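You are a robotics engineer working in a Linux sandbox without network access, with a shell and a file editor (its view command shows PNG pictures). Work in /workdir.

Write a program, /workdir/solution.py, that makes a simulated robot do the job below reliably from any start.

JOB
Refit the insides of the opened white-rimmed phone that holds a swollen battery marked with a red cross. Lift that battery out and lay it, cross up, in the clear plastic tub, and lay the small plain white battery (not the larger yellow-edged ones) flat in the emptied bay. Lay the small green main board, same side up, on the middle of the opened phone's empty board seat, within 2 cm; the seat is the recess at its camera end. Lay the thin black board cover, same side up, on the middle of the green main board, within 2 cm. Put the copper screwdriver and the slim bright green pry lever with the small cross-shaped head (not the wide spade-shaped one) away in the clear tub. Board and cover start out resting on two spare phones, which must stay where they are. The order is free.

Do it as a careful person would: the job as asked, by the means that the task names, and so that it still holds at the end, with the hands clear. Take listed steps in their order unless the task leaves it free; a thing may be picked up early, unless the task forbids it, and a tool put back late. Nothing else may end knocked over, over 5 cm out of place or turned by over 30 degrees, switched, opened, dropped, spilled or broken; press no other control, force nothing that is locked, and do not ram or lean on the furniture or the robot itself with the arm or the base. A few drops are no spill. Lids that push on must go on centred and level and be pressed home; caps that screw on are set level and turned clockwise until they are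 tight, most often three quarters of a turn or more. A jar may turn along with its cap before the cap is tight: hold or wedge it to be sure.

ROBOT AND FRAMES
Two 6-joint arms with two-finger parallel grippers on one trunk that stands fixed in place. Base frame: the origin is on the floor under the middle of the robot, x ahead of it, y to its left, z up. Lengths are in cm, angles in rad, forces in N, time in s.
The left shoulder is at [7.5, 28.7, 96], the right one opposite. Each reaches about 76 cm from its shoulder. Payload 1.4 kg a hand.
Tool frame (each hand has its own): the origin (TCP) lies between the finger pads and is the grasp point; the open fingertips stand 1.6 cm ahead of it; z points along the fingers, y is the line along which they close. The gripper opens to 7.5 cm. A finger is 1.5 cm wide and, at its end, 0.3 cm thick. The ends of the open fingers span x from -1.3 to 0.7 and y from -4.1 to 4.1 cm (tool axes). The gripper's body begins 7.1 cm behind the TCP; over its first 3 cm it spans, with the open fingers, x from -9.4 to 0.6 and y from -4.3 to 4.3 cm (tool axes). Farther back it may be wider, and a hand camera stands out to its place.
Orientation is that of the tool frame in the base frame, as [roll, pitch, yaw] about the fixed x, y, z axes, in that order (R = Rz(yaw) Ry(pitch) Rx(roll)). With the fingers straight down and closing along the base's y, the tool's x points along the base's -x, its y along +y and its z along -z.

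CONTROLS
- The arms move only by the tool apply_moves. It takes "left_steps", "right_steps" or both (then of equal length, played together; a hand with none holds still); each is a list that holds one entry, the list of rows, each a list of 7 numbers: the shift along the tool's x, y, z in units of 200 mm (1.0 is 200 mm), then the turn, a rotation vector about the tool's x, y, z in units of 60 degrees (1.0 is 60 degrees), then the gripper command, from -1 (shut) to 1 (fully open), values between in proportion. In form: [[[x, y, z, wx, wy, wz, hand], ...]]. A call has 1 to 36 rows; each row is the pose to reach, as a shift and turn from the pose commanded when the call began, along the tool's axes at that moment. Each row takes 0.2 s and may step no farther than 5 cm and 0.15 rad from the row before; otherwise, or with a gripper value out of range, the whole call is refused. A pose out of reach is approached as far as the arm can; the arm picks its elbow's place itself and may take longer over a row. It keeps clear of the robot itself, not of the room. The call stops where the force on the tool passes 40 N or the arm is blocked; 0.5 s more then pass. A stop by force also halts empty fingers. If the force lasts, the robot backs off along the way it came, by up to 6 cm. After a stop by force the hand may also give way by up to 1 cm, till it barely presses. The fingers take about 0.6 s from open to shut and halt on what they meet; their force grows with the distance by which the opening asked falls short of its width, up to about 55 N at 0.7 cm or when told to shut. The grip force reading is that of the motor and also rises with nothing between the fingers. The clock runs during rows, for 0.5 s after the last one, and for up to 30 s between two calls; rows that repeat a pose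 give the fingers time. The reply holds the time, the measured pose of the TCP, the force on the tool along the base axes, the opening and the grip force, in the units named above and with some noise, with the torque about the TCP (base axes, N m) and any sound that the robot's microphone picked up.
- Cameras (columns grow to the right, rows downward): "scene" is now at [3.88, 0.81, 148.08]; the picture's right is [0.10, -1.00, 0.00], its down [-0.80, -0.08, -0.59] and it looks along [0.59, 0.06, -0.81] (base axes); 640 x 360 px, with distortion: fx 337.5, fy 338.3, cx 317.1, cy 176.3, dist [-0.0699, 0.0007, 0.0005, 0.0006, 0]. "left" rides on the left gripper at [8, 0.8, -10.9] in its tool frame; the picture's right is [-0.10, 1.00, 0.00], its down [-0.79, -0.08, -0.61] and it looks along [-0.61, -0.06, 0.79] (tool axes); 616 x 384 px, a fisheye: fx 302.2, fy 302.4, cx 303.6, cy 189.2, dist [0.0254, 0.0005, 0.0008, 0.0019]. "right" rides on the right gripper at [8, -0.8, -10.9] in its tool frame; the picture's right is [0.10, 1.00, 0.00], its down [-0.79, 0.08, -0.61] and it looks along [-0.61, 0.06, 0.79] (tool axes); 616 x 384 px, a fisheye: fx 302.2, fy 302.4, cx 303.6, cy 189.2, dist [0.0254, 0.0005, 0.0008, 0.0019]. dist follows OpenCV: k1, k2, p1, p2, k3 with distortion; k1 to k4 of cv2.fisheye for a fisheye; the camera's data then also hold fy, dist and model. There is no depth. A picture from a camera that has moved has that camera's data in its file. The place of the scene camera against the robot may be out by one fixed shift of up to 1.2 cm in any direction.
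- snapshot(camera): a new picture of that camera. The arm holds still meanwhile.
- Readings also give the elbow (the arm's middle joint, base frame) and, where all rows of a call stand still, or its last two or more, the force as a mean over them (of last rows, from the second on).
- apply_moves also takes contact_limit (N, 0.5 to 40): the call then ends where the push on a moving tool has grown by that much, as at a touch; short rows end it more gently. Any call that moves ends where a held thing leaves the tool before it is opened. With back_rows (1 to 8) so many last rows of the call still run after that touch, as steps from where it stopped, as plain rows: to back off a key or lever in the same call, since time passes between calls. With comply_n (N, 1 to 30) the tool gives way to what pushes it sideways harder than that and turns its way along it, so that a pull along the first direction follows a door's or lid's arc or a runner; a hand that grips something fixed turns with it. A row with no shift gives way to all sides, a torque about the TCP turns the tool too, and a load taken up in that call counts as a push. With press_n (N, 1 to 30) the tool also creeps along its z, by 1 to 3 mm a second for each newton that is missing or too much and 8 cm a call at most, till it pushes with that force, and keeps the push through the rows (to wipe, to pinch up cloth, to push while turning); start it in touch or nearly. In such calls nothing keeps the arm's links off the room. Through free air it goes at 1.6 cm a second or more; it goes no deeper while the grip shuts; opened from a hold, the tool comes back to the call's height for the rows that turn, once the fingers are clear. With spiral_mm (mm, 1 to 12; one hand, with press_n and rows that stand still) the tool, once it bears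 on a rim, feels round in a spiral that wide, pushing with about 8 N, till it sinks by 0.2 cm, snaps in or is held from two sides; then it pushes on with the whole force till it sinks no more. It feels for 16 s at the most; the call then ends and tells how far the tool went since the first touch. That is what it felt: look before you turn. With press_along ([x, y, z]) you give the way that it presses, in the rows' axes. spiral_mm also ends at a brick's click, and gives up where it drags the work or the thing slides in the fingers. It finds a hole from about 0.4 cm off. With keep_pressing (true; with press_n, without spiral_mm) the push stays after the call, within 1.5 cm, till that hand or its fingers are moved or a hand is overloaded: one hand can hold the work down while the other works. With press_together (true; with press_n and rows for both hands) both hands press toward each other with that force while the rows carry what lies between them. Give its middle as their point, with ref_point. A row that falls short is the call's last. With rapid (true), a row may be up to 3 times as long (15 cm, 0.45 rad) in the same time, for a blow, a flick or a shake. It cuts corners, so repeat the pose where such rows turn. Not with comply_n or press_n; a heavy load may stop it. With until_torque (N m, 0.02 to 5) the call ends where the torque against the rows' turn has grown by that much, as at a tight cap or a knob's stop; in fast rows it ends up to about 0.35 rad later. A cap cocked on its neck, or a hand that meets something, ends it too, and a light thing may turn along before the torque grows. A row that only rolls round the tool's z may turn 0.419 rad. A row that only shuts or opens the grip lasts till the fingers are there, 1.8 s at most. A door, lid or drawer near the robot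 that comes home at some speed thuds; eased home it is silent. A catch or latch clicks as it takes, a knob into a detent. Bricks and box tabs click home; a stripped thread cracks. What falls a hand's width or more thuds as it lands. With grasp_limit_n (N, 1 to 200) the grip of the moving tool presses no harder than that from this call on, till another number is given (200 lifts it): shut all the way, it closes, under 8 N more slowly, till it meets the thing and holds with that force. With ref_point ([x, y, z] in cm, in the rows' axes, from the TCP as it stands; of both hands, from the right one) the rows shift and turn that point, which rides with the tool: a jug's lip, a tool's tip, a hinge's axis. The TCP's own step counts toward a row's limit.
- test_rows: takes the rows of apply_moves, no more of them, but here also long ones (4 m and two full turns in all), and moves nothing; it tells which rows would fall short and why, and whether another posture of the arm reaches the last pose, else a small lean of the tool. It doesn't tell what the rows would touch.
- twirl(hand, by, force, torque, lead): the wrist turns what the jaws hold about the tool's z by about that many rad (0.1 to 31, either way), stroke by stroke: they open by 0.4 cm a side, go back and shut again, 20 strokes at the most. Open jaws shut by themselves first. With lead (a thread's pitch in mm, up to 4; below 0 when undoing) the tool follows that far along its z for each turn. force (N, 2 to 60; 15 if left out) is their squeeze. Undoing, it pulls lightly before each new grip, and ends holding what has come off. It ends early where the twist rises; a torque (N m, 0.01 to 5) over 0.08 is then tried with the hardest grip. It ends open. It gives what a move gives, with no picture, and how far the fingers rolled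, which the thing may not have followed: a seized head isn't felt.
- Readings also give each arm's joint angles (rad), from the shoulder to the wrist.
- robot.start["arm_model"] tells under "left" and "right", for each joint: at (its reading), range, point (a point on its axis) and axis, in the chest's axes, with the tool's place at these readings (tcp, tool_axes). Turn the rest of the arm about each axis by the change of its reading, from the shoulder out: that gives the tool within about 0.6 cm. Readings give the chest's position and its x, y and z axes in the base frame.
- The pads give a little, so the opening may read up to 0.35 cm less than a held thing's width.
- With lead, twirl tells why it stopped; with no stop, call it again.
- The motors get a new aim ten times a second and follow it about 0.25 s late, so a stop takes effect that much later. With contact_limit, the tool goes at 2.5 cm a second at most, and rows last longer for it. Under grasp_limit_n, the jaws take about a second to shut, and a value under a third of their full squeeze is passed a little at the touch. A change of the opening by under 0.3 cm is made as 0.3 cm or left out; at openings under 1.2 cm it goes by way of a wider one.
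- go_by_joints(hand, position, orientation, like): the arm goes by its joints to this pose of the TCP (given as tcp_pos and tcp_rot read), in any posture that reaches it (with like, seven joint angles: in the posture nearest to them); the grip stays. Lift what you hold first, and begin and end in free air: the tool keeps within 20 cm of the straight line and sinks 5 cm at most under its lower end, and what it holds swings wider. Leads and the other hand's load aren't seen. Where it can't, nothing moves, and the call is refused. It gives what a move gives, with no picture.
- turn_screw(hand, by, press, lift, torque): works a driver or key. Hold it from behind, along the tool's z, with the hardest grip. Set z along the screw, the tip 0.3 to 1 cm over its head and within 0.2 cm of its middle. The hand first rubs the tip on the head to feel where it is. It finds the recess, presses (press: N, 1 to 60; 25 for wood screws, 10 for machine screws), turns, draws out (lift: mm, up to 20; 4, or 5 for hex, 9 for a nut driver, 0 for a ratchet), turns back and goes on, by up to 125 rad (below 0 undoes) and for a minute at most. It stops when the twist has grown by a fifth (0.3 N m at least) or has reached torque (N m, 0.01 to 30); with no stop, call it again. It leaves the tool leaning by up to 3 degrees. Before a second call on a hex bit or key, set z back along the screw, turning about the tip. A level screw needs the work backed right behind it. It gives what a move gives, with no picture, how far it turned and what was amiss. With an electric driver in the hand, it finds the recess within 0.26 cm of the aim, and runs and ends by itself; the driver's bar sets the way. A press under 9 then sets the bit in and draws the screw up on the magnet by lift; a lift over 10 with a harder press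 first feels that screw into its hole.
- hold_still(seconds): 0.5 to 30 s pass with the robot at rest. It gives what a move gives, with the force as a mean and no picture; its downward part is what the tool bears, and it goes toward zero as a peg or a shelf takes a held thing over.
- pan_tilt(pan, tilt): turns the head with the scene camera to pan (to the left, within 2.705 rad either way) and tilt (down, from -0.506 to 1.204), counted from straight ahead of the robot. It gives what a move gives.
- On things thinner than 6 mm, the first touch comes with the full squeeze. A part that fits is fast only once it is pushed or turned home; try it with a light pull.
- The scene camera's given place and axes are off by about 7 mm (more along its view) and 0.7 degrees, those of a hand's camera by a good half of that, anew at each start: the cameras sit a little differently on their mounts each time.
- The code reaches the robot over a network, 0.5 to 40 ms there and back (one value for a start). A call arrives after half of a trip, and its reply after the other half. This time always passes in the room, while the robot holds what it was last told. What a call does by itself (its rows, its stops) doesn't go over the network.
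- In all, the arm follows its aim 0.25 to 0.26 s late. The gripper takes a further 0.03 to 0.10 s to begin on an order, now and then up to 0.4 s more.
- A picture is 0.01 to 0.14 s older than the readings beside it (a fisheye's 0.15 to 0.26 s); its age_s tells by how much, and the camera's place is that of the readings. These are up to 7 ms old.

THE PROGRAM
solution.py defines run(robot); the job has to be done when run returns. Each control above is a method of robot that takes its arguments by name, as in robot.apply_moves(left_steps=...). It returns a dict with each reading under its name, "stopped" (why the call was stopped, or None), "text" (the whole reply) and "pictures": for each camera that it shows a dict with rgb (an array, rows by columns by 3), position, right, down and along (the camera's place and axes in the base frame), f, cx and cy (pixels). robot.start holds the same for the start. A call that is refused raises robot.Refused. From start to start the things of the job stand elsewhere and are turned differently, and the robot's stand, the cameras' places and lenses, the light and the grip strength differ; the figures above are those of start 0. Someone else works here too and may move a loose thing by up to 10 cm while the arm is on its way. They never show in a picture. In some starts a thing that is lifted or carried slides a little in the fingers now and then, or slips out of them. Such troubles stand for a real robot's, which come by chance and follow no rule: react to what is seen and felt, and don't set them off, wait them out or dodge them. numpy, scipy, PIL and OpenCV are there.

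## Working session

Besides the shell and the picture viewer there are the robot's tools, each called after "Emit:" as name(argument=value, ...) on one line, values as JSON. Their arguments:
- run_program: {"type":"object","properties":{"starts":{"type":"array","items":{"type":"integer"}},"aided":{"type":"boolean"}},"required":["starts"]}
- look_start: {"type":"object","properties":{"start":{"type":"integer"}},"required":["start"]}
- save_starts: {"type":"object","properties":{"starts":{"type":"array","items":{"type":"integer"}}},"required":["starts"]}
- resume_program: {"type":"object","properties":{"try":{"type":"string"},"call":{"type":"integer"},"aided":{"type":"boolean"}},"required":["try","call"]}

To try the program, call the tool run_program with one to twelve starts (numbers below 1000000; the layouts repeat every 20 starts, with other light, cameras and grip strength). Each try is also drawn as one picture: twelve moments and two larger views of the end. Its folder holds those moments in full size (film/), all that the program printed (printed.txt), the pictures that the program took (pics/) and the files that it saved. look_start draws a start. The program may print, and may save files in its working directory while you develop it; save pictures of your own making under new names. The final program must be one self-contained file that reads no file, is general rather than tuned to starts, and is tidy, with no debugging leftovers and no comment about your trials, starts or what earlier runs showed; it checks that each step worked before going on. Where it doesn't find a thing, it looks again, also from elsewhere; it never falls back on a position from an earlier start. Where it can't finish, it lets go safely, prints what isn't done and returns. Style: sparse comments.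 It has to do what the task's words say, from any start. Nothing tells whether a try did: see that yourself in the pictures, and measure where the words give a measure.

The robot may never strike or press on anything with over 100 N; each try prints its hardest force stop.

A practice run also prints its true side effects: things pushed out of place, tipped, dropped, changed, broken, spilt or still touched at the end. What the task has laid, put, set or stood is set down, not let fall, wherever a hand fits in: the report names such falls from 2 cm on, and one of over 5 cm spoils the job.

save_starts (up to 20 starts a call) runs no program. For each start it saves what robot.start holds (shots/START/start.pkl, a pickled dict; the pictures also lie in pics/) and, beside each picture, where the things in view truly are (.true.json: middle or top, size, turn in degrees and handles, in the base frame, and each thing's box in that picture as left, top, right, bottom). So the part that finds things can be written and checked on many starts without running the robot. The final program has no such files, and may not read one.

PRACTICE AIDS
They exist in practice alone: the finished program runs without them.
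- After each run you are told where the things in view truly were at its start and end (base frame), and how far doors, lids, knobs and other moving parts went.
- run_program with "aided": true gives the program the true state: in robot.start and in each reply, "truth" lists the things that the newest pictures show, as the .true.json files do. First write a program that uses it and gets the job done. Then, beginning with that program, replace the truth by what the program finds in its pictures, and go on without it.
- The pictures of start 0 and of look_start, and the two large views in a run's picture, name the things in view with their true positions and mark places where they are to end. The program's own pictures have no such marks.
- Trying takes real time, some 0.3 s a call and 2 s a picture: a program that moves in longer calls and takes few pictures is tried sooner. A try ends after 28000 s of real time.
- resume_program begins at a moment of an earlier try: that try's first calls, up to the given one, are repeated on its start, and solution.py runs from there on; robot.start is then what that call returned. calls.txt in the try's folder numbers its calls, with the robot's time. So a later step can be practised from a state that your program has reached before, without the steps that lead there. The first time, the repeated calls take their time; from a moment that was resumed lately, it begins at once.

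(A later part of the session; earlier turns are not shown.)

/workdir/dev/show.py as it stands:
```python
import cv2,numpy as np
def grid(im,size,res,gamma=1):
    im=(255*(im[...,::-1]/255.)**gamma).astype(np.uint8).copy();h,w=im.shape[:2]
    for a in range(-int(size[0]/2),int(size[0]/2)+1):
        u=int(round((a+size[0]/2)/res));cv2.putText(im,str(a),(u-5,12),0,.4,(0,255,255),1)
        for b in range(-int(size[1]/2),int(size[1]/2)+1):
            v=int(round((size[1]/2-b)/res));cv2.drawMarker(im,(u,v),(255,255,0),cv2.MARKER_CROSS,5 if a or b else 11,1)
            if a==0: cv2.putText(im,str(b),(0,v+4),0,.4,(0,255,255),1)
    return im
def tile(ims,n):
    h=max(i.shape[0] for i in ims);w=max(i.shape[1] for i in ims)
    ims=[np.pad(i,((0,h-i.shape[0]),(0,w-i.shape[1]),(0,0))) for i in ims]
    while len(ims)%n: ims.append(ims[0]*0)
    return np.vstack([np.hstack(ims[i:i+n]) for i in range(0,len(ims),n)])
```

Emit:
run_program(starts=[102,103,104,105,106,107,108,110,111,112,113,115])

```text
start 102: the program ran to its end; ended at 348 s after 219 calls; force stops 0; side effects: none; picture: runs/028_start102/film.png
truly, at the start (base frame, cm): screwdriver middle [35.6, -10.0, 76.5], turned -92.0 degrees; parts tub middle [44.9, -26.0, 78.0], turned 102.0 degrees; pry lever middle [33.0, -14.0, 76.2], turned 0.0 degrees; swollen battery middle [39.3, -0.1, 76.8], turned -90.0 degrees; parts tub top [44.9, -26.0, 76.4], turned 102.0 degrees; spare battery middle [29.2, -36.1, 76.2], turned 60.0 degrees; battery bay top [39.1, -0.1, 76.4], turned -90.0 degrees; main board middle [50.4, 9.8, 77.1], turned 150.0 degrees; board cover seat top [45.4, 0.0, 76.5], turned -90.0 degrees; board cover middle [36.0, 14.0, 77.1], turned -90.0 degrees; speaker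 module middle [34.7, 0.0, 76.6], turned -90.0 degrees; small phone frame middle [44.2, -25.8, 77.4], turned -165.0 degrees; swivel cap middle [29.7, -10.0, 77.0], turned to 0.0 degrees (shut 0.0, open 360.0); small phone frame middle [45.7, -25.6, 76.7], turned -170.0 degrees; phone middle [36.0, 14.0, 76.5], turned 0.0 degrees; opened phone middle [41.0, 0.0, 76.4], turned -90.0 degrees
truly, at the end (base frame, cm): screwdriver middle [49.3, -24.6, 77.1], turned 163.0 degrees; parts tub middle [44.9, -26.0, 78.0], turned 102.0 degrees; pry lever middle [40.4, -26.7, 77.1], turned 178.0 degrees; swollen battery middle [44.7, -25.7, 78.1], turned 11.0 degrees; parts tub top [44.9, -26.0, 76.4], turned 102.0 degrees; spare battery middle [39.4, 0.1, 76.6], turned -90.0 degrees; battery bay top [39.1, 0.1, 76.4], turned -90.0 degrees; main board middle [45.5, 0.2, 76.4], turned 90.0 degrees; board cover seat top [45.4, 0.2, 76.5], turned -90.0 degrees; board cover middle [45.7, 0.4, 76.8], turned -89.0 degrees; small phone frame middle [44.3, -25.9, 77.4], turned -165.0 degrees; small phone frame middle [45.7, -25.7, 76.7], turned -170.0 degrees; swivel cap middle [50.5, -30.5, 76.8], turned to 8.5 degrees (shut 0.0, open 360.0); power key middle [39.1, 16.0, 76.5], slid to -0.0 (shut 0.0, open 0.1); phone middle [36.0, 14.0, 76.5], turned 0.0 degrees; screw dish middle [56.5, -42.5, 76.7], turned -90.0 degrees
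truly, parts that move: swivel cap turns from 0 (shut) to 360 (open) degrees: 0 at the start, 0 to 9.1 on the way, 8.5 at the end; tweezer leg turns from 0 (shut) to 3 (open) degrees: -0 at the start, -0 to -0 on the way, -0 at the end; power key slides from 0 (shut) to 1 (open) mm: -0 at the start, -0 to -0 on the way, -0 at the end
All six things have been laid in their places.

start 103: the program ran to its end; ended at 406 s after 252 calls; force stops 0; side effects: none; picture: runs/028_start103/film.png
truly, at the start (base frame, cm): screwdriver middle [45.6, -10.0, 76.5], turned -92.0 degrees; parts tub middle [58.0, -16.0, 78.0], turned -90.0 degrees; pry lever middle [43.0, -14.0, 76.2], turned 0.0 degrees; swollen battery middle [49.3, -0.1, 76.8], turned -90.0 degrees; parts tub top [58.0, -16.0, 76.4], turned -90.0 degrees; spare battery middle [44.4, -27.0, 76.2], turned 90.0 degrees; battery bay top [49.1, -0.1, 76.4], turned -90.0 degrees; main board middle [59.3, 15.8, 77.1], turned 165.0 degrees; board cover seat top [55.4, 0.0, 76.5], turned -90.0 degrees; board cover middle [46.0, 14.0, 77.1], turned -90.0 degrees; speaker module middle [44.7, 0.0, 76.6], turned -90.0 degrees; phone middle [46.0, 14.0, 76.5], turned 0.0 degrees; opened phone middle [51.0, 0.0, 76.4], turned -90.0 degrees; small phone frame middle [57.1, -16.2, 76.7], turned -2.0 degrees; small phone frame middle [58.6, -16.3, 77.4], turned 3.0 degrees; small phone middle [60.0, 13.0, 76.5], turned 0.0 degrees
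truly, at the end (base frame, cm): screwdriver middle [54.0, -15.3, 77.4], turned -1.0 degrees; parts tub middle [58.0, -16.0, 78.0], turned -90.0 degrees; pry lever middle [62.5, -16.1, 77.1], turned -10.0 degrees; swollen battery middle [58.7, -15.7, 78.1], turned -94.0 degrees; parts tub top [58.0, -16.0, 76.4], turned -90.0 degrees; spare battery middle [49.7, 0.0, 76.6], turned -91.0 degrees; battery bay top [49.3, 0.0, 76.4], turned -90.0 degrees; main board middle [55.8, 0.2, 76.6], turned -179.0 degrees; board cover seat top [55.6, 0.1, 76.5], turned -90.0 degrees; board cover middle [55.9, 0.0, 76.8], turned -91.0 degrees; phone middle [46.1, 13.9, 76.5], turned 0.0 degrees
truly, parts that move: swivel cap turns from 0 (shut) to 360 (open) degrees: 0 at the start, 0 to 0 on the way, 0 at the end; tweezer leg turns from 0 (shut) to 3 (open) degrees: -0 at the start, -0 to -0 on the way, -0 at the end; power key slides from 0 (shut) to 1 (open) mm: -0 at the start, -0 to -0 on the way, -0 at the end
white battery: the white battery has moved
All six things have been laid in their places.

start 104: the program ran to its end; ended at 365 s after 231 calls; force stops 0; side effects: none; picture: runs/028_start104/film.png
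truly, at the start (base frame, cm): screwdriver middle [40.6, -5.0, 76.5], turned -92.0 degrees; parts tub middle [53.0, -11.0, 78.0], turned -90.0 degrees; pry lever middle [38.0, -9.0, 76.2], turned 0.0 degrees; swollen battery middle [44.4, 4.9, 76.8], turned -90.0 degrees; parts tub top [53.0, -11.0, 76.4], turned -90.0 degrees; spare battery middle [44.9, -32.5, 76.2], turned -3.0 degrees; battery bay top [44.1, 4.9, 76.4], turned -90.0 degrees; main board middle [56.0, 16.0, 77.1], turned 100.0 degrees; board cover seat top [50.4, 5.0, 76.5], turned -90.0 degrees; board cover middle [41.0, 19.0, 77.1], turned -90.0 degrees; phone middle [41.0, 19.0, 76.5], turned 0.0 degrees; swivel cap middle [34.7, -5.0, 77.0], turned to 0.0 degrees (shut 0.0, open 360.0); speaker module middle [39.7, 5.0, 76.6], turned -90.0 degrees; opened phone middle [46.0, 5.0, 76.4], turned -90.0 degrees; small phone frame middle [52.1, -11.2, 76.7], turned -2.0 degrees; small phone middle [55.0, 18.0, 76.5], turned 0.0 degrees
truly, at the end (base frame, cm): screwdriver middle [49.1, -10.4, 77.4], turned 1.0 degrees; parts tub middle [53.0, -11.0, 78.0], turned -90.0 degrees; pry lever middle [57.3, -11.1, 77.0], turned -174.0 degrees; swollen battery middle [52.8, -10.7, 78.1], turned -1.0 degrees; parts tub top [53.0, -11.0, 76.4], turned -90.0 degrees; spare battery middle [44.5, 5.1, 76.6], turned -90.0 degrees; battery bay top [44.3, 5.1, 76.4], turned -90.0 degrees; board cover seat top [50.6, 5.2, 76.5], turned -90.0 degrees; board cover middle [50.5, 5.3, 76.7], turned -90.0 degrees; phone middle [41.0, 19.0, 76.5], turned 0.0 degrees; power key middle [44.1, 21.0, 76.5], slid to -0.0 (shut 0.0, open 0.1)
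truly, parts that move: swivel cap turns from 0 (shut) to 360 (open) degrees: 0 at the start, 0 to 0 on the way, 0 at the end; wallet flap turns from 178 (shut) to 0 (open) degrees: 0 at the start, 0 to 0 on the way, 0 at the end; temperature dial turns from 0 (shut) to 120 (open) degrees: 0 at the start, 0 to 0 on the way, 0 at the end; warming plate switch turns from -12 (shut) to 12 (open) degrees: -12 at the start, -12 to -12 on the way, -12 at the end; tweezer leg turns from 0 (shut) to 3 (open) degrees: -0 at the start, -0 to -0 on the way, -0 at the end; power key slides from 0 (shut) to 1 (open) mm: -0 at the start, -0 to -0 on the way, -0 at the end
white battery: the right arm stopped short: stopped in row 2 (right hand): the held thing left the tool; the commanded pose is now the measured one
board cover: the left arm stopped short: stopped in row 11 (left hand): the held thing left the tool; the commanded pose is now the measured one
All six things have been laid in their places.

start 105: the program ran to its end; ended at 378 s after 245 calls; force stops 0; side effects: none; picture: runs/028_start105/film.png
truly, at the start (base frame, cm): screwdriver middle [45.6, -10.0, 76.5], turned -92.0 degrees; parts tub middle [58.0, -16.0, 78.0], turned -90.0 degrees; pry lever middle [43.0, -14.0, 76.2], turned 0.0 degrees; swollen battery middle [49.3, -0.1, 76.8], turned -90.0 degrees; parts tub top [58.0, -16.0, 76.4], turned -90.0 degrees; spare battery middle [45.8, -25.2, 76.2], turned 155.0 degrees; battery bay top [49.1, -0.1, 76.4], turned -90.0 degrees; main board middle [60.8, 11.0, 77.1], turned 71.0 degrees; board cover seat top [55.4, 0.0, 76.5], turned -90.0 degrees; board cover middle [46.0, 14.0, 77.1], turned -90.0 degrees; speaker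 module middle [44.7, 0.0, 76.6], turned -90.0 degrees; phone middle [46.0, 14.0, 76.5], turned 0.0 degrees; opened phone middle [51.0, 0.0, 76.4], turned -90.0 degrees; small phone frame middle [57.1, -16.2, 76.7], turned -2.0 degrees; small phone frame middle [58.6, -16.3, 77.4], turned 3.0 degrees; small phone middle [60.0, 13.0, 76.5], turned 0.0 degrees
truly, at the end (base frame, cm): screwdriver middle [53.7, -16.0, 77.4], turned 2.0 degrees; parts tub middle [57.9, -16.0, 78.0], turned -90.0 degrees; pry lever middle [62.4, -15.8, 77.8], turned 177.0 degrees; swollen battery middle [58.8, -16.0, 78.1], turned -90.0 degrees; parts tub top [57.9, -16.0, 76.4], turned -90.0 degrees; spare battery middle [49.5, -0.1, 76.6], turned -91.0 degrees; battery bay top [49.2, -0.1, 76.4], turned -90.0 degrees; main board middle [55.5, 0.0, 76.4], turned 90.0 degrees; board cover seat top [55.5, 0.0, 76.5], turned -90.0 degrees; board cover middle [55.7, 0.0, 76.7], turned -90.0 degrees; phone middle [46.0, 14.0, 76.5], turned 0.0 degrees
truly, parts that move: swivel cap turns from 0 (shut) to 360 (open) degrees: 0 at the start, 0 to 0 on the way, 0 at the end; tweezer leg turns from 0 (shut) to 3 (open) degrees: -0 at the start, -0 to -0 on the way, -0 at the end; power key slides from 0 (shut) to 1 (open) mm: -0 at the start, -0 to -0 on the way, -0 at the end
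All six things have been laid in their places.

start 106: the program ran to its end; ended at 364 s after 235 calls; force stops 0; side effects: none; picture: runs/028_start106/film.png
truly, at the start (base frame, cm): screwdriver middle [45.6, -10.0, 76.5], turned -92.0 degrees; parts tub middle [58.0, -16.0, 78.0], turned -90.0 degrees; pry lever middle [43.0, -14.0, 76.2], turned 0.0 degrees; swollen battery middle [49.3, -0.1, 76.8], turned -90.0 degrees; parts tub top [58.0, -16.0, 76.4], turned -90.0 degrees; spare battery middle [41.5, -28.7, 76.2], turned -135.0 degrees; battery bay top [49.1, -0.1, 76.4], turned -90.0 degrees; main board middle [61.1, 16.5, 77.1], turned 6.0 degrees; board cover seat top [55.4, 0.0, 76.5], turned -90.0 degrees; board cover middle [46.0, 14.0, 77.1], turned -90.0 degrees; phone middle [46.0, 14.0, 76.5], turned 0.0 degrees; speaker module middle [44.7, 0.0, 76.6], turned -90.0 degrees; opened phone middle [51.0, 0.0, 76.4], turned -90.0 degrees; small phone frame middle [57.1, -16.2, 76.7], turned -2.0 degrees; small phone frame middle [58.6, -16.3, 77.4], turned 3.0 degrees; small phone middle [60.0, 13.0, 76.5], turned 0.0 degrees
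truly, at the end (base frame, cm): screwdriver middle [53.9, -16.5, 77.4], turned -174.0 degrees; parts tub middle [57.8, -16.0, 78.0], turned -90.0 degrees; pry lever middle [62.0, -15.6, 78.3], turned -4.0 degrees; swollen battery middle [58.9, -16.0, 78.1], turned -91.0 degrees; parts tub top [57.8, -16.0, 76.4], turned -90.0 degrees; spare battery middle [49.5, -0.1, 76.6], turned -90.0 degrees; battery bay top [49.2, -0.1, 76.4], turned -90.0 degrees; main board middle [55.6, 0.0, 76.8], turned -1.0 degrees; board cover seat top [55.5, 0.1, 76.5], turned -90.0 degrees; board cover middle [55.7, 0.1, 77.0], turned -90.0 degrees
truly, parts that move: swivel cap turns from 0 (shut) to 360 (open) degrees: 0 at the start, -5 to 0 on the way, -4.9 at the end; tweezer leg turns from 0 (shut) to 3 (open) degrees: -0 at the start, -0 to -0 on the way, -0 at the end; power key slides from 0 (shut) to 1 (open) mm: -0 at the start, -0 to -0 on the way, -0 at the end
All six things have been laid in their places.

start 107: the program ran to its end; ended at 294 s after 192 calls; force stops 0; side effects: none; picture: runs/028_start107/film.png
truly, at the start (base frame, cm): screwdriver middle [35.6, -5.0, 76.5], turned -92.0 degrees; parts tub middle [47.6, -21.2, 78.0], turned 90.0 degrees; pry lever middle [33.0, -9.0, 76.2], turned 0.0 degrees; swollen battery middle [39.4, 4.9, 76.8], turned -90.0 degrees; parts tub top [47.6, -21.2, 76.4], turned 90.0 degrees; spare battery middle [30.4, -24.3, 76.2], turned -18.0 degrees; battery bay top [39.1, 4.9, 76.4], turned -90.0 degrees; main board middle [50.9, 20.2, 77.1], turned 163.0 degrees; board cover seat top [45.4, 5.0, 76.5], turned -90.0 degrees; board cover middle [36.0, 19.0, 77.1], turned -90.0 degrees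; speaker module middle [34.7, 5.0, 76.6], turned -90.0 degrees; swivel cap middle [29.7, -5.0, 77.0], turned to 0.0 degrees (shut 0.0, open 360.0); small phone frame middle [47.0, -20.9, 77.4], turned -177.0 degrees; opened phone middle [41.0, 5.0, 76.4], turned -90.0 degrees; small phone frame middle [48.5, -21.0, 76.7], turned 178.0 degrees; phone middle [36.0, 19.0, 76.5], turned 0.0 degrees
truly, at the end (base frame, cm): screwdriver middle [52.2, -20.5, 76.8], turned 180.0 degrees; parts tub middle [47.6, -21.2, 78.0], turned 90.0 degrees; pry lever middle [43.8, -21.1, 77.9], turned 179.0 degrees; swollen battery middle [48.0, -20.9, 78.1], turned -1.0 degrees; parts tub top [47.6, -21.2, 76.4], turned 90.0 degrees; spare battery middle [39.4, 5.0, 76.6], turned -90.0 degrees; battery bay top [39.1, 4.9, 76.4], turned -90.0 degrees; main board middle [45.5, 4.8, 76.5], turned 89.0 degrees; board cover seat top [45.4, 5.0, 76.5], turned -90.0 degrees; board cover middle [45.9, 4.9, 76.8], turned -91.0 degrees; phone middle [36.0, 19.0, 76.5], turned 0.0 degrees; small phone frame middle [47.0, -20.9, 77.4], turned -177.0 degrees; small phone frame middle [48.4, -21.0, 76.7], turned 178.0 degrees; screw dish middle [56.5, -37.5, 76.7], turned -90.0 degrees
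truly, parts that move: swivel cap turns from 0 (shut) to 360 (open) degrees: 0 at the start, 0 to 8.5 on the way, 8.5 at the end; wallet flap turns from 178 (shut) to 0 (open) degrees: 0 at the start, 0 to 0 on the way, 0 at the end; tweezer leg turns from 0 (shut) to 3 (open) degrees: -0 at the start, -0 to -0 on the way, -0 at the end; power key slides from 0 (shut) to 1 (open) mm: -0 at the start, -0 to -0 on the way, -0 at the end
All six things have been laid in their places.

start 108: the program ran to its end; ended at 406 s after 253 calls; force stops 0; side effects: none; picture: runs/028_start108/film.png
truly, at the start (base frame, cm): screwdriver middle [40.6, -10.0, 76.5], turned -92.0 degrees; parts tub middle [53.0, -16.0, 78.0], turned -90.0 degrees; pry lever middle [38.0, -14.0, 76.2], turned 0.0 degrees; swollen battery middle [44.3, -0.1, 76.8], turned -90.0 degrees; parts tub top [53.0, -16.0, 76.4], turned -90.0 degrees; spare battery middle [41.1, -26.8, 76.2], turned 68.0 degrees; battery bay top [44.1, -0.1, 76.4], turned -90.0 degrees; main board middle [54.4, 9.8, 77.1], turned 137.0 degrees; board cover seat top [50.4, 0.0, 76.5], turned -90.0 degrees; board cover middle [41.0, 14.0, 77.1], turned -90.0 degrees; speaker module middle [39.7, 0.0, 76.6], turned -90.0 degrees; phone middle [41.0, 14.0, 76.5], turned 0.0 degrees; swivel cap middle [34.7, -10.0, 77.0], turned to 0.0 degrees (shut 0.0, open 360.0); opened phone middle [46.0, 0.0, 76.4], turned -90.0 degrees; small phone frame middle [52.1, -16.2, 76.7], turned -2.0 degrees; small phone frame middle [53.6, -16.3, 77.4], turned 3.0 degrees
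truly, at the end (base frame, cm): screwdriver middle [57.5, -16.8, 76.8], turned 180.0 degrees; parts tub middle [53.0, -16.0, 78.0], turned -90.0 degrees; pry lever middle [49.2, -16.0, 77.4], turned -179.0 degrees; swollen battery middle [53.4, -15.8, 78.1], turned 0.0 degrees; parts tub top [53.0, -16.0, 76.4], turned -90.0 degrees; spare battery middle [44.4, -0.1, 76.6], turned -89.0 degrees; battery bay top [44.1, 0.0, 76.4], turned -89.0 degrees; board cover seat top [50.4, 0.2, 76.5], turned -89.0 degrees; board cover middle [50.4, 0.2, 76.7], turned -89.0 degrees; phone middle [41.0, 14.0, 76.5], turned 0.0 degrees
truly, parts that move: swivel cap turns from 0 (shut) to 360 (open) degrees: 0 at the start, -3.6 to 0.9 on the way, -3.6 at the end; wallet flap turns from 178 (shut) to 0 (open) degrees: 0 at the start, 0 to 0 on the way, 0 at the end; power key slides from 0 (shut) to 1 (open) mm: -0 at the start, -0 to -0 on the way, -0 at the end
white battery: the right arm stopped short: stopped in row 11 (right hand): the held thing left the tool; the commanded pose is now the measured one
board cover: the left arm stopped short: stopped in row 10 (left hand): the held thing left the tool; the commanded pose is now the measured one
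All six things have been laid in their places.

start 110: the program ran to its end; ended at 533 s after 331 calls; force stops 0; side effects: none; picture: runs/028_start110/film.png
truly, at the start (base frame, cm): screwdriver middle [40.6, -10.0, 76.5], turned -92.0 degrees; parts tub middle [51.6, -25.6, 78.0], turned 104.0 degrees; pry lever middle [38.0, -14.0, 76.2], turned 0.0 degrees; swollen battery middle [44.3, -0.1, 76.8], turned -90.0 degrees; parts tub top [51.6, -25.6, 76.4], turned 104.0 degrees; spare battery middle [36.8, -28.7, 76.2], turned 173.0 degrees; battery bay top [44.1, -0.1, 76.4], turned -90.0 degrees; main board middle [55.1, 13.5, 77.1], turned -142.0 degrees; board cover seat top [50.4, 0.0, 76.5], turned -90.0 degrees; board cover middle [41.0, 14.0, 77.1], turned -90.0 degrees; swivel cap middle [34.7, -10.0, 77.0], turned to 0.0 degrees (shut 0.0, open 360.0); speaker module middle [39.7, 0.0, 76.6], turned -90.0 degrees; small phone frame middle [50.9, -25.5, 77.4], turned -163.0 degrees; phone middle [41.0, 14.0, 76.5], turned 0.0 degrees; small phone frame middle [52.4, -25.2, 76.7], turned -168.0 degrees; opened phone middle [46.0, 0.0, 76.4], turned -90.0 degrees
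truly, at the end (base frame, cm): screwdriver middle [55.2, -24.0, 77.4], turned 15.0 degrees; parts tub middle [51.6, -25.6, 78.0], turned 104.0 degrees; pry lever middle [48.0, -26.6, 77.9], turned -165.0 degrees; swollen battery middle [51.4, -25.3, 78.1], turned 14.0 degrees; parts tub top [51.6, -25.6, 76.4], turned 104.0 degrees; spare battery middle [44.5, 0.6, 76.6], turned -90.0 degrees; battery bay top [44.3, 0.6, 76.4], turned -90.0 degrees; board cover seat top [50.6, 0.7, 76.5], turned -90.0 degrees; board cover middle [50.6, 0.6, 76.7], turned -90.0 degrees; small phone frame middle [51.0, -25.5, 77.4], turned -163.0 degrees; phone middle [41.0, 14.0, 76.5], turned 0.0 degrees; small phone frame middle [52.4, -25.2, 76.7], turned -168.0 degrees
truly, parts that move: swivel cap turns from 0 (shut) to 360 (open) degrees: 0 at the start, 0 to 0 on the way, 0 at the end; power key slides from 0 (shut) to 1 (open) mm: -0 at the start, -0 to -0 on the way, -0 at the end; tweezer leg turns from 0 (shut) to 3 (open) degrees: -0 at the start, -0 to -0 on the way, -0 at the end
white battery: the right arm stopped short: stopped in row 4 (right hand): the held thing left the tool; the commanded pose is now the measured one
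white battery: the fingers missed the white battery
main board: the left arm stopped short: stopped in row 8 (left hand): the held thing left the tool; the commanded pose is now the measured one
All six things have been laid in their places.

start 111: the program ran to its end; ended at 298 s after 194 calls; force stops 0; side effects: none; picture: runs/028_start111/film.png
truly, at the start (base frame, cm): screwdriver middle [40.6, -10.0, 76.5], turned -92.0 degrees; parts tub middle [53.0, -16.0, 78.0], turned -90.0 degrees; pry lever middle [38.0, -14.0, 76.2], turned 0.0 degrees; swollen battery middle [44.3, -0.1, 76.8], turned -90.0 degrees; parts tub top [53.0, -16.0, 76.4], turned -90.0 degrees; spare battery middle [41.4, -31.3, 76.2], turned 5.0 degrees; battery bay top [44.1, -0.1, 76.4], turned -90.0 degrees; main board middle [55.7, 9.7, 77.1], turned 158.0 degrees; board cover seat top [50.4, 0.0, 76.5], turned -90.0 degrees; board cover middle [41.0, 14.0, 77.1], turned -90.0 degrees; swivel cap middle [34.7, -10.0, 77.0], turned to 0.0 degrees (shut 0.0, open 360.0); speaker module middle [39.7, 0.0, 76.6], turned -90.0 degrees; phone middle [41.0, 14.0, 76.5], turned 0.0 degrees; opened phone middle [46.0, 0.0, 76.4], turned -90.0 degrees; small phone frame middle [52.1, -16.2, 76.7], turned -2.0 degrees; small phone frame middle [53.6, -16.3, 77.4], turned 3.0 degrees
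truly, at the end (base frame, cm): parts tub middle [53.0, -16.0, 78.0], turned -90.0 degrees; pry lever middle [48.7, -15.9, 77.2], turned 176.0 degrees; swollen battery middle [53.6, -15.6, 78.1], turned 0.0 degrees; parts tub top [53.0, -16.0, 76.4], turned -90.0 degrees; spare battery middle [44.3, 0.1, 76.6], turned -89.0 degrees; battery bay top [44.1, 0.0, 76.4], turned -89.0 degrees; board cover seat top [50.4, 0.2, 76.5], turned -89.0 degrees; board cover middle [50.3, 0.2, 76.7], turned -89.0 degrees; phone middle [41.0, 14.0, 76.5], turned 0.0 degrees
truly, parts that move: swivel cap turns from 0 (shut) to 360 (open) degrees: 0 at the start, -1.9 to 0 on the way, -0.7 at the end; wallet flap turns from 178 (shut) to 0 (open) degrees: 0 at the start, 0 to 0 on the way, 0 at the end; power key slides from 0 (shut) to 1 (open) mm: -0 at the start, -0 to -0 on the way, -0 at the end
All six things have been laid in their places.

start 112: the program ran to its end; ended at 354 s after 234 calls; force stops 0; side effects: none; picture: runs/028_start112/film.png
truly, at the start (base frame, cm): screwdriver middle [30.6, -5.0, 76.5], turned -92.0 degrees; parts tub middle [43.0, -11.0, 78.0], turned -90.0 degrees; pry lever middle [28.0, -9.0, 76.2], turned 0.0 degrees; swollen battery middle [34.4, 4.9, 76.8], turned -90.0 degrees; parts tub top [43.0, -11.0, 76.4], turned -90.0 degrees; spare battery middle [38.8, -25.7, 76.2], turned 84.0 degrees; battery bay top [34.1, 4.9, 76.4], turned -90.0 degrees; main board middle [45.9, 15.6, 77.1], turned 165.0 degrees; board cover seat top [40.4, 5.0, 76.5], turned -90.0 degrees; board cover middle [31.0, 19.0, 77.1], turned -90.0 degrees; speaker module middle [29.7, 5.0, 76.6], turned -90.0 degrees; swivel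 cap middle [24.7, -5.0, 77.0], turned to 0.0 degrees (shut 0.0, open 360.0); opened phone middle [36.0, 5.0, 76.4], turned -90.0 degrees; small phone frame middle [42.1, -11.2, 76.7], turned -2.0 degrees; phone middle [31.0, 19.0, 76.5], turned 0.0 degrees; small phone frame middle [43.6, -11.3, 77.4], turned 3.0 degrees
truly, at the end (base frame, cm): screwdriver middle [47.4, -10.4, 76.8], turned 1.0 degrees; parts tub middle [43.0, -11.0, 78.0], turned -90.0 degrees; pry lever middle [39.1, -11.4, 77.3], turned 0.0 degrees; swollen battery middle [42.9, -10.8, 78.1], turned -1.0 degrees; parts tub top [43.0, -11.0, 76.4], turned -90.0 degrees; spare battery middle [34.3, 4.9, 76.6], turned -90.0 degrees; battery bay top [34.1, 5.0, 76.4], turned -90.0 degrees; main board middle [40.3, 5.1, 76.4], turned 90.0 degrees; board cover seat top [40.4, 5.2, 76.5], turned -90.0 degrees; board cover middle [40.7, 5.2, 76.7], turned -90.0 degrees; phone middle [31.0, 19.0, 76.5], turned 0.0 degrees; screw dish middle [51.5, -37.5, 76.7], turned -90.0 degrees; small phone middle [45.0, 18.0, 76.5], turned 0.0 degrees; temperature dial middle [61.3, -47.8, 79.0], turned to 0.0 degrees (shut 0.0, open 120.0)
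truly, parts that move: swivel cap turns from 0 (shut) to 360 (open) degrees: 0 at the start, -0.1 to 0 on the way, -0.1 at the end; temperature dial turns from 0 (shut) to 120 (open) degrees: 0 at the start, 0 to 0 on the way, 0 at the end; wallet flap turns from 178 (shut) to 0 (open) degrees: 0 at the start, 0 to 0 on the way, 0 at the end; tweezer leg turns from 0 (shut) to 3 (open) degrees: -0 at the start, -0 to -0 on the way, -0 at the end; power key slides from 0 (shut) to 1 (open) mm: -0 at the start, -0 to -0 on the way, -0 at the end
white battery: the white battery is not where it was
All six things have been laid in their places.

start 113: the program ran to its end; ended at 460 s after 264 calls; force stops 0; side effects: none; picture: runs/028_start113/film.png
truly, at the start (base frame, cm): screwdriver middle [35.6, -20.0, 76.5], turned -92.0 degrees; parts tub middle [48.0, -26.0, 78.0], turned -90.0 degrees; pry lever middle [33.0, -24.0, 76.2], turned 0.0 degrees; swollen battery middle [39.3, -10.1, 76.8], turned -90.0 degrees; parts tub top [48.0, -26.0, 76.4], turned -90.0 degrees; spare battery middle [33.6, -36.9, 76.2], turned -160.0 degrees; battery bay top [39.1, -10.1, 76.4], turned -90.0 degrees; main board middle [50.7, -0.1, 77.1], turned -155.0 degrees; board cover seat top [45.4, -10.0, 76.5], turned -90.0 degrees; board cover middle [36.0, 4.0, 77.1], turned -90.0 degrees; swivel cap middle [29.7, -20.0, 77.0], turned to 0.0 degrees (shut 0.0, open 360.0); phone middle [36.0, 4.0, 76.5], turned 0.0 degrees; speaker module middle [34.7, -10.0, 76.6], turned -90.0 degrees; opened phone middle [41.0, -10.0, 76.4], turned -90.0 degrees; small phone frame middle [47.1, -26.2, 76.7], turned -2.0 degrees; small phone frame middle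 [48.6, -26.3, 77.4], turned 3.0 degrees
truly, at the end (base frame, cm): parts tub middle [48.0, -26.0, 78.0], turned -90.0 degrees; pry lever middle [44.2, -26.0, 77.4], turned -180.0 degrees; swollen battery middle [48.3, -26.4, 78.1], turned 180.0 degrees; parts tub top [48.0, -26.0, 76.4], turned -90.0 degrees; spare battery middle [39.5, -9.7, 76.6], turned -93.0 degrees; battery bay top [39.2, -9.7, 76.4], turned -93.0 degrees; main board middle [45.9, -9.8, 76.6], turned -94.0 degrees; board cover seat top [45.5, -9.9, 76.5], turned -93.0 degrees; board cover middle [45.9, -10.0, 76.8], turned -93.0 degrees; small phone frame middle [47.1, -26.2, 76.7], turned -2.0 degrees; small phone frame middle [48.5, -26.4, 77.4], turned 3.0 degrees; tiny screw middle [34.5, -12.4, 76.6], turned -93.0 degrees; screw dish middle [56.5, -52.5, 76.7], turned -90.0 degrees; tiny screw middle [34.6, -9.5, 76.6], turned -93.0 degrees; speaker module middle [34.9, -9.3, 76.6], turned -93.0 degrees
truly, parts that move: swivel cap turns from 0 (shut) to 360 (open) degrees: 0 at the start, 0 to 12.3 on the way, 12.3 at the end; power key slides from 0 (shut) to 1 (open) mm: -0 at the start, -0 to -0 on the way, -0 at the end
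swollen battery: the right arm stopped short: stopped in row 4 (right hand): the held thing left the tool; the commanded pose is now the measured one
swollen battery: the fingers missed the swollen battery
swollen battery: the fingers missed the swollen battery
All six things have been laid in their places.

start 115: the program ran to its end; ended at 376 s after 250 calls; force stops 0; side effects: none; picture: runs/028_start115/film.png
truly, at the start (base frame, cm): screwdriver middle [45.6, -5.0, 76.5], turned -92.0 degrees; parts tub middle [58.0, -11.0, 78.0], turned -90.0 degrees; pry lever middle [43.0, -9.0, 76.2], turned 0.0 degrees; swollen battery middle [49.4, 4.9, 76.8], turned -90.0 degrees; parts tub top [58.0, -11.0, 76.4], turned -90.0 degrees; spare battery middle [41.7, -28.6, 76.2], turned 24.0 degrees; battery bay top [49.1, 4.9, 76.4], turned -90.0 degrees; main board middle [59.1, 21.8, 77.1], turned -81.0 degrees; board cover seat top [55.4, 5.0, 76.5], turned -90.0 degrees; board cover middle [46.0, 19.0, 77.1], turned -90.0 degrees; speaker module middle [44.7, 5.0, 76.6], turned -90.0 degrees; phone middle [46.0, 19.0, 76.5], turned 0.0 degrees; opened phone middle [51.0, 5.0, 76.4], turned -90.0 degrees; small phone frame middle [57.1, -11.2, 76.7], turned -2.0 degrees; small phone frame middle [58.6, -11.3, 77.4], turned 3.0 degrees; small phone middle [60.0, 18.0, 76.5], turned 0.0 degrees
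truly, at the end (base frame, cm): screwdriver middle [53.8, -11.7, 77.4], turned -178.0 degrees; parts tub middle [58.1, -11.0, 78.0], turned -90.0 degrees; pry lever middle [62.6, -10.8, 78.2], turned -176.0 degrees; swollen battery middle [59.1, -9.9, 78.1], turned -91.0 degrees; parts tub top [58.1, -11.0, 76.4], turned -90.0 degrees; spare battery middle [49.7, 5.2, 76.6], turned -90.0 degrees; battery bay top [49.4, 5.2, 76.4], turned -90.0 degrees; main board middle [55.8, 5.3, 76.4], turned -90.0 degrees; board cover seat top [55.7, 5.3, 76.5], turned -90.0 degrees; board cover middle [56.1, 5.3, 76.7], turned -90.0 degrees; phone middle [46.0, 19.0, 76.5], turned 0.0 degrees
truly, parts that move: swivel cap turns from 0 (shut) to 360 (open) degrees: 0 at the start, 0 to 0 on the way, 0 at the end; tweezer leg turns from 0 (shut) to 3 (open) degrees: -0 at the start, -0 to -0 on the way, -0 at the end; power key slides from 0 (shut) to 1 (open) mm: -0 at the start, -0 to -0 on the way, -0 at the end
All six things have been laid in their places.
```

```bash
cd /workdir/dev; cp ../solution.py /tmp/final_028.py; cp -r src /tmp/src_v10; ls ../runs/028_start111/pics | tail -4; cat > fin.py <<'E'
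import sys,glob,cv2,numpy as np
from show import tile
ims=[]
for s in sys.argv[2:]:
    for f in sorted(glob.glob(f'/workdir/runs/{sys.argv[1]}_start{s}/pics/*.png'))[-2:]:
        im=cv2.imread(f)[0:250,110:510];im=(255*(im/255)**.8).astype(np.uint8).copy()
        cv2.putText(im,s,(5,20),0,.6,(255,255,0),2);ims.append(im)
cv2.imwrite('/tmp/a.png',tile(ims,4))
E
python fin.py 028 102 103 104 105 106 107 108 110 111 112 113 115
```

```text
221_right.json
221_right.png
223_right.json
223_right.png
```

View /tmp/a.png

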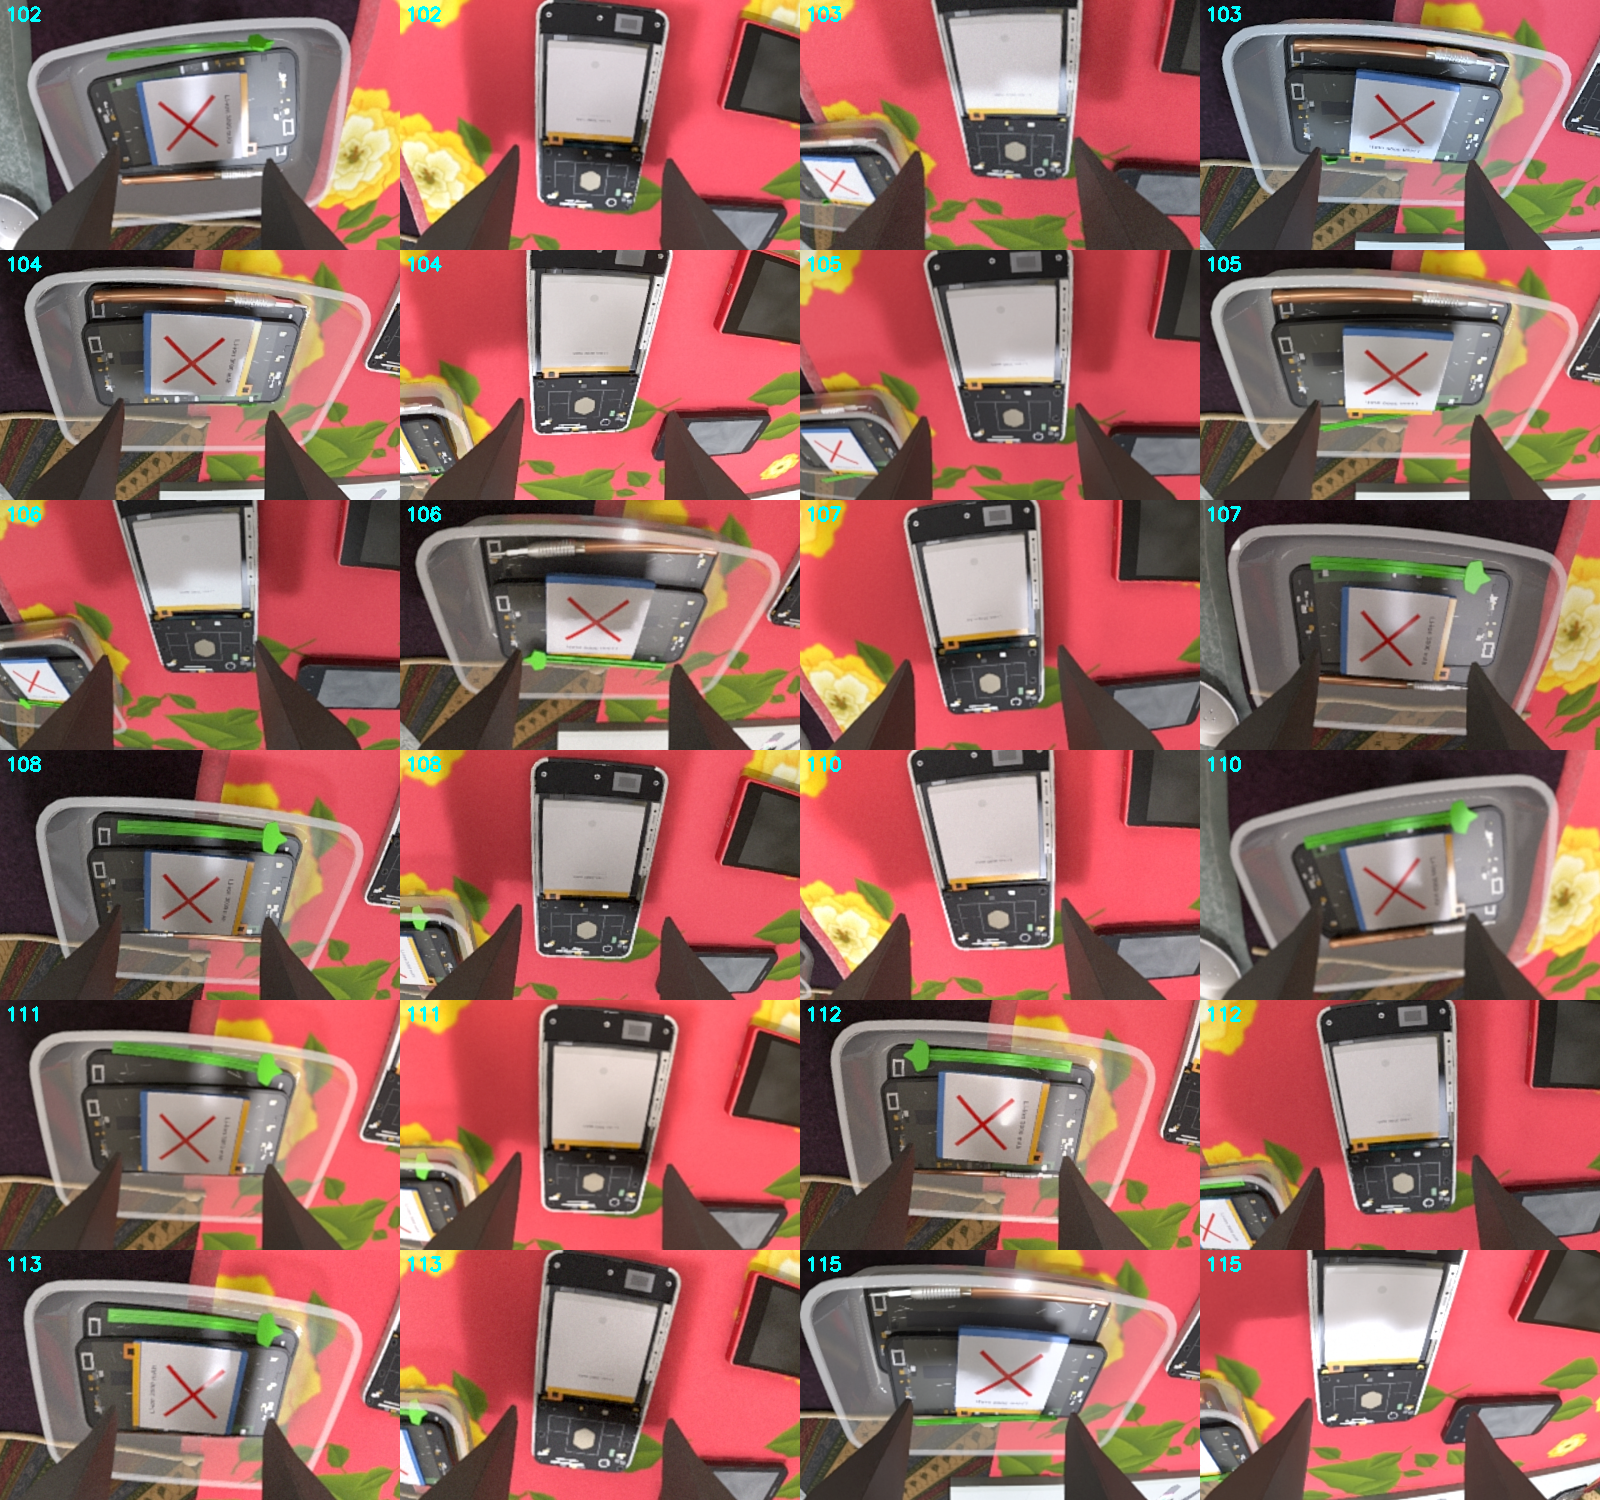

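```bash
cd /workdir/dev; cat > fin2.py <<'E'
import sys,glob,cv2,json,numpy as np
for s in sys.argv[2:]:
    o=[]
    for f in sorted(glob.glob(f'/workdir/runs/{sys.argv[1]}_start{s}/pics/*.json')):
        if 'true' in f: continue
        j=json.load(open(f));p=j.get('position') or j.get('pos');o.append('%s%s(%.0f,%.0f,%.0f)'%(f.split('/')[-1][:3],f.split('/')[-1][4],*p))
    print(s,' '.join(o[9:]))
E
python fin2.py 028 111 113 104 108 110 | cut -c1-1700
```

```text
111 022r(36,-2,93) 025r(35,0,94) 028r(35,0,90) 033r(35,0,89) 039r(35,0,90) 042r(41,-11,93) 044r(45,-16,94) 047r(53,-23,94) 049r(53,-23,92) 053r(53,-23,91) 059r(53,-23,94) 062r(31,-10,94) 066r(31,-10,90) 069r(31,-10,88) 075r(31,-10,89) 078r(55,-7,94) 080r(56,-8,92) 082r(56,-8,91) 088r(56,-8,95) 091r(37,-6,94) 093r(36,-6,90) 097r(36,-6,89) 103r(36,-6,90) 107r(49,-23,94) 109r(49,-23,92) 111r(49,-23,91) 117r(49,-23,95) 120r(42,-39,94) 122r(42,-39,90) 124r(42,-39,90) 127r(42,-39,89) 133r(42,-39,90) 137r(35,-0,91) 139r(35,0,90) 149r(35,0,89) 154r(35,0,94) 159l(45,14,92) 161l(45,15,88) 166l(45,15,87) 169l(45,15,86) 174l(45,15,88) 177l(51,12,88) 179l(51,11,87) 181l(51,11,86) 186l(51,11,90) 189l(30,15,91) 191l(30,15,88) 194l(30,15,87) 199l(30,15,88) 202l(39,1,88) 204l(39,1,87) 207l(39,1,86) 209l(39,1,86) 211l(39,1,86) 217l(39,1,90) 221r(44,-16,93) 223r(36,-0,93)
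113 022r(33,-11,94) 025r(31,-11,94) 029r(31,-11,91) 034r(31,-11,89) 040r(31,-11,90) 049r(31,-11,96) 052r(32,-11,95) 055r(32,-11,92) 060r(32,-11,90) 082r(31,-11,96) 085r(31,-11,94) 088r(31,-11,91) 094r(31,-11,89) 116r(31,-11,96) 119r(40,-18,95) 122r(40,-18,91) 127r(40,-17,90) 132r(40,-18,91) 135r(39,-20,95) 137r(39,-23,95) 139r(39,-25,94) 141r(39,-26,94) 143r(40,-27,94) 145r(40,-27,92) 149r(40,-27,90) 154r(40,-27,94) 156r(26,-21,94) 160r(27,-21,90) 163r(27,-21,88) 169r(26,-21,90) 171r(53,-34,94) 173r(53,-34,92) 176r(53,-34,91) 182r(53,-34,94) 185r(32,-16,93) 188r(32,-16,89) 191r(32,-16,88) 196r(32,-16,90) 200r(45,-33,94) 202r(46,-33,92) 204r(46,-33,91) 209r(45,-33,95) 212r(30,-29,93) 214r(30,-29,89) 217r(30,-29,88) 222r(29,-29,90) 225r(31,-11,91) 227r(31,-10,90) 233r(31,-10,89) 238r(31,-10,94) 243l(46,12,89) 245l(46,11,85) 248l(46,11,84) 253l(46,11,85) 255l(33,-8,86) 259l(33,-8,85) 261l(33,-8,84) 266l(33,-8,87) 270r(28,3,95) 272r(28,3,91) 276r(28,3,90) 281r(28,3,91) 283r(38,-10,91) 285r(38,-10,90) 288r(38,-10,89) 293r(37,-10,93) 296r(40,-27,94) 298r(33,-10,94)
104 022r(35,2,92) 025r(33,4,91) 027r(33,4,88) 032r(34,4,87) 038r(34,4,87) 041r(41,-8,93) 043r(45,-13,93) 046r(55,-22,91) 049r(55,-22,89) 053r(54,-22,87) 059r(54,-22,91) 062r(32,-6,94) 066r(32,-6,91) 069r(32,-6,89) 075r(32,-6,90) 078r(51,-19,94) 080r(51,-19,92) 085r(51,-19,91) 091r(51,-19,95) 093r(40,-18,94) 097r(40,-17,90) 100r(40,-17,89) 106r(40,-17,90) 110r(54,-3,93) 112r(54,-2,91) 114r(54,-2,90) 120r(54,-2,93) 124r(46,-44,91) 127r(46,-43,87) 131r(46,-43,85) 142r(37,-33,96) 145r(45,-43,91) 148r(45,-43,87) 151r(45,-43,86) 157r(45,-43,86) 161r(34,3,88) 163r(34,4,88) 169r(34,4,87) 172r(34,4,87) 178r(34,4,92) 183l(46,14,92) 187l(46,14,88) 190l(46,14,88) 196l(45,14,89) 198l(40,5,90) 200l(40,5,88) 205l(40,5,88) 211l(40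,5,91) 213l(30,19,93) 215l(31,19,88) 218l(31,19,87) 224l(31,19,88) 232l(38,9,96) 234l(38,14,95) 236l(38,14,91) 240l(38,14,89) 246l(38,14,90) 248l(40,5,90) 250l(41,5,88) 252l(41,5,88) 257l(41,5,92) 262r(43,-13,92) 264r(37,2,92)
108 022r(36,-1,92) 025r(35,-1,93) 027r(36,-0,90) 032r(36,-0,89) 038r(36,-1,90) 041r(41,-11,94) 043r(45,-16,94) 046r(53,-24,94) 048r(53,-24,92) 052r(53,-24,90) 058r(53,-24,94) 061r(31,-10,94) 065r(31,-10,90) 068r(31,-10,88) 074r(31,-10,89) 077r(56,-8,94) 079r(56,-8,92) 084r(56,-8,90) 090r(56,-8,94) 094r(38,-22,94) 096r(38,-22,89) 100r(38,-22,88) 106r(38,-22,90) 110r(48,-8,94) 112r(48,-8,92) 114r(48,-8,90) 120r(48,-8,94) 123r(32,-24,92) 126r(32,-24,87) 129r(32,-24,86) 135r(32,-24,88) 143r(33,-15,95) 146r(32,-12,92) 149r(32,-12,87) 152r(33,-12,86) 158r(32,-12,88) 160r(33,-3,89) 162r(34,-3,88) 166r(34,-3,86) 171r(33,-3,90) 175r(47,-15,94) 178r(47,-15,90) 181r(47,-15,89) 187r(46,-15,90) 190r(36,-0,91) 192r(36,-0,90) 195r(36,-0,89) 200r(35,-1,93) 204l(47,18,92) 209l(47,17,87) 212l(47,17,86) 217l(47,17,87) 220l(51,11,88) 222l(51,11,87) 225l(51,10,86) 230l(51,10,91) 233l(30,15,91) 235l(30,15,87) 238l(30,15,87) 241l(30,15,87) 246l(30,15,87) 254l(38,7,96) 256l(37,10,94) 259l(37,10,90) 264l(37,10,88) 269l(37,10,89) 271l(40,1,89) 273l(40,1,87) 276l(39,1,87) 282l(39,1,90) 286r(44,-17,93) 288r(36,-1,93)
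110 022r(36,-1,93) 025r(35,-2,94) 027r(36,-2,91) 032r(36,-2,89) 038r(36,-2,90) 041r(45,-23,93) 043r(48,-27,93) 046r(54,-34,93) 048r(54,-34,91) 052r(54,-33,90) 058r(54,-33,93) 061r(32,-11,94) 063r(32,-11,90) 067r(32,-11,88) 073r(31,-11,90) 076r(58,-33,93) 078r(58,-33,91) 080r(58,-33,90) 086r(58,-33,94) 090r(37,-7,94) 094r(37,-6,90) 097r(37,-6,89) 103r(37,-7,90) 107r(50,-34,93) 109r(51,-34,91) 111r(51,-34,90) 117r(51,-34,94) 121r(37,-21,94) 125r(37,-21,90) 129r(36,-21,89) 134r(37,-21,90) 138r(37,-21,89) 143r(36,-21,90) 146r(36,-1,91) 148r(36,-1,90) 150r(36,-1,90) 155r(36,-2,94) 158r(39,-7,90) 160r(36,-2,91) 162r(36,-2,93) 164r(36,-1,90) 170r(35,-1,88) 175r(35,-1,89) 178r(35,-1,90) 180r(35,-1,89) 182r(35,-1,89) 187r(35,-1,92) 189r(39,-7,90) 192r(36,-2,93) 195r(36,-1,90) 199r(36,-1,88) 205r(36,-1,90) 213l(35,1,95) 215l(38,6,90) 217l(35,0,93) 219l(36,0,89) 224l(36,0,88) 244l(35,1,95) 246l(38,7,90) 248l(45,8,94) 250l(45,8,90) 255l(45,8,90) 259l(45,8,89) 264l(45,9,90) 266l(45,8,92) 268l(45,8,90) 275l(45,8,90) 280l(44,8,93) 282l(48,23,92) 287l(48,23,88) 291l(48,23,88) 293l(48,23,88) 296l(48,23,87) 301l(48,23,88) 309l(42,10,94) 311l(44,3,92) 314l(44,3,87) 317l(44,3,86) 323l(44,3,87) 325l(52,12,88) 327l(52,12,88) 331l(52,12,87) 336l(52,12,90) 339l(30,15,92) 341l(30,14,88) 343l(30,14,87) 346l(30,14,87) 351l(30,14,87) 353l(39,1,88) 355l(39,1,87) 358l(39,1,86) 364l(39,1,90) 366l(37,2,93) 370r(44,-27,94)
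```

```bash
cd /workdir/dev; python - <<'E'
import glob,cv2,numpy as np
from show import tile
ims=[]
for s,i in ((111,82),(111,88),(111,117),(111,186),(113,176),(113,182),(113,209),(113,266),(104,211),(108,230),(110,336)):
    f=glob.glob(f'/workdir/runs/028_start{s}/pics/{i:03d}_*.png')[0]
    im=cv2.imread(f)[0:280,110:510];im=(255*(im/255)**.75).astype(np.uint8).copy()
    cv2.putText(im,f'{s} {i}',(5,20),0,.6,(255,255,0),2);ims.append(im)
cv2.imwrite('/tmp/a.png',tile(ims,4))
E
```

```text
(no output)
```

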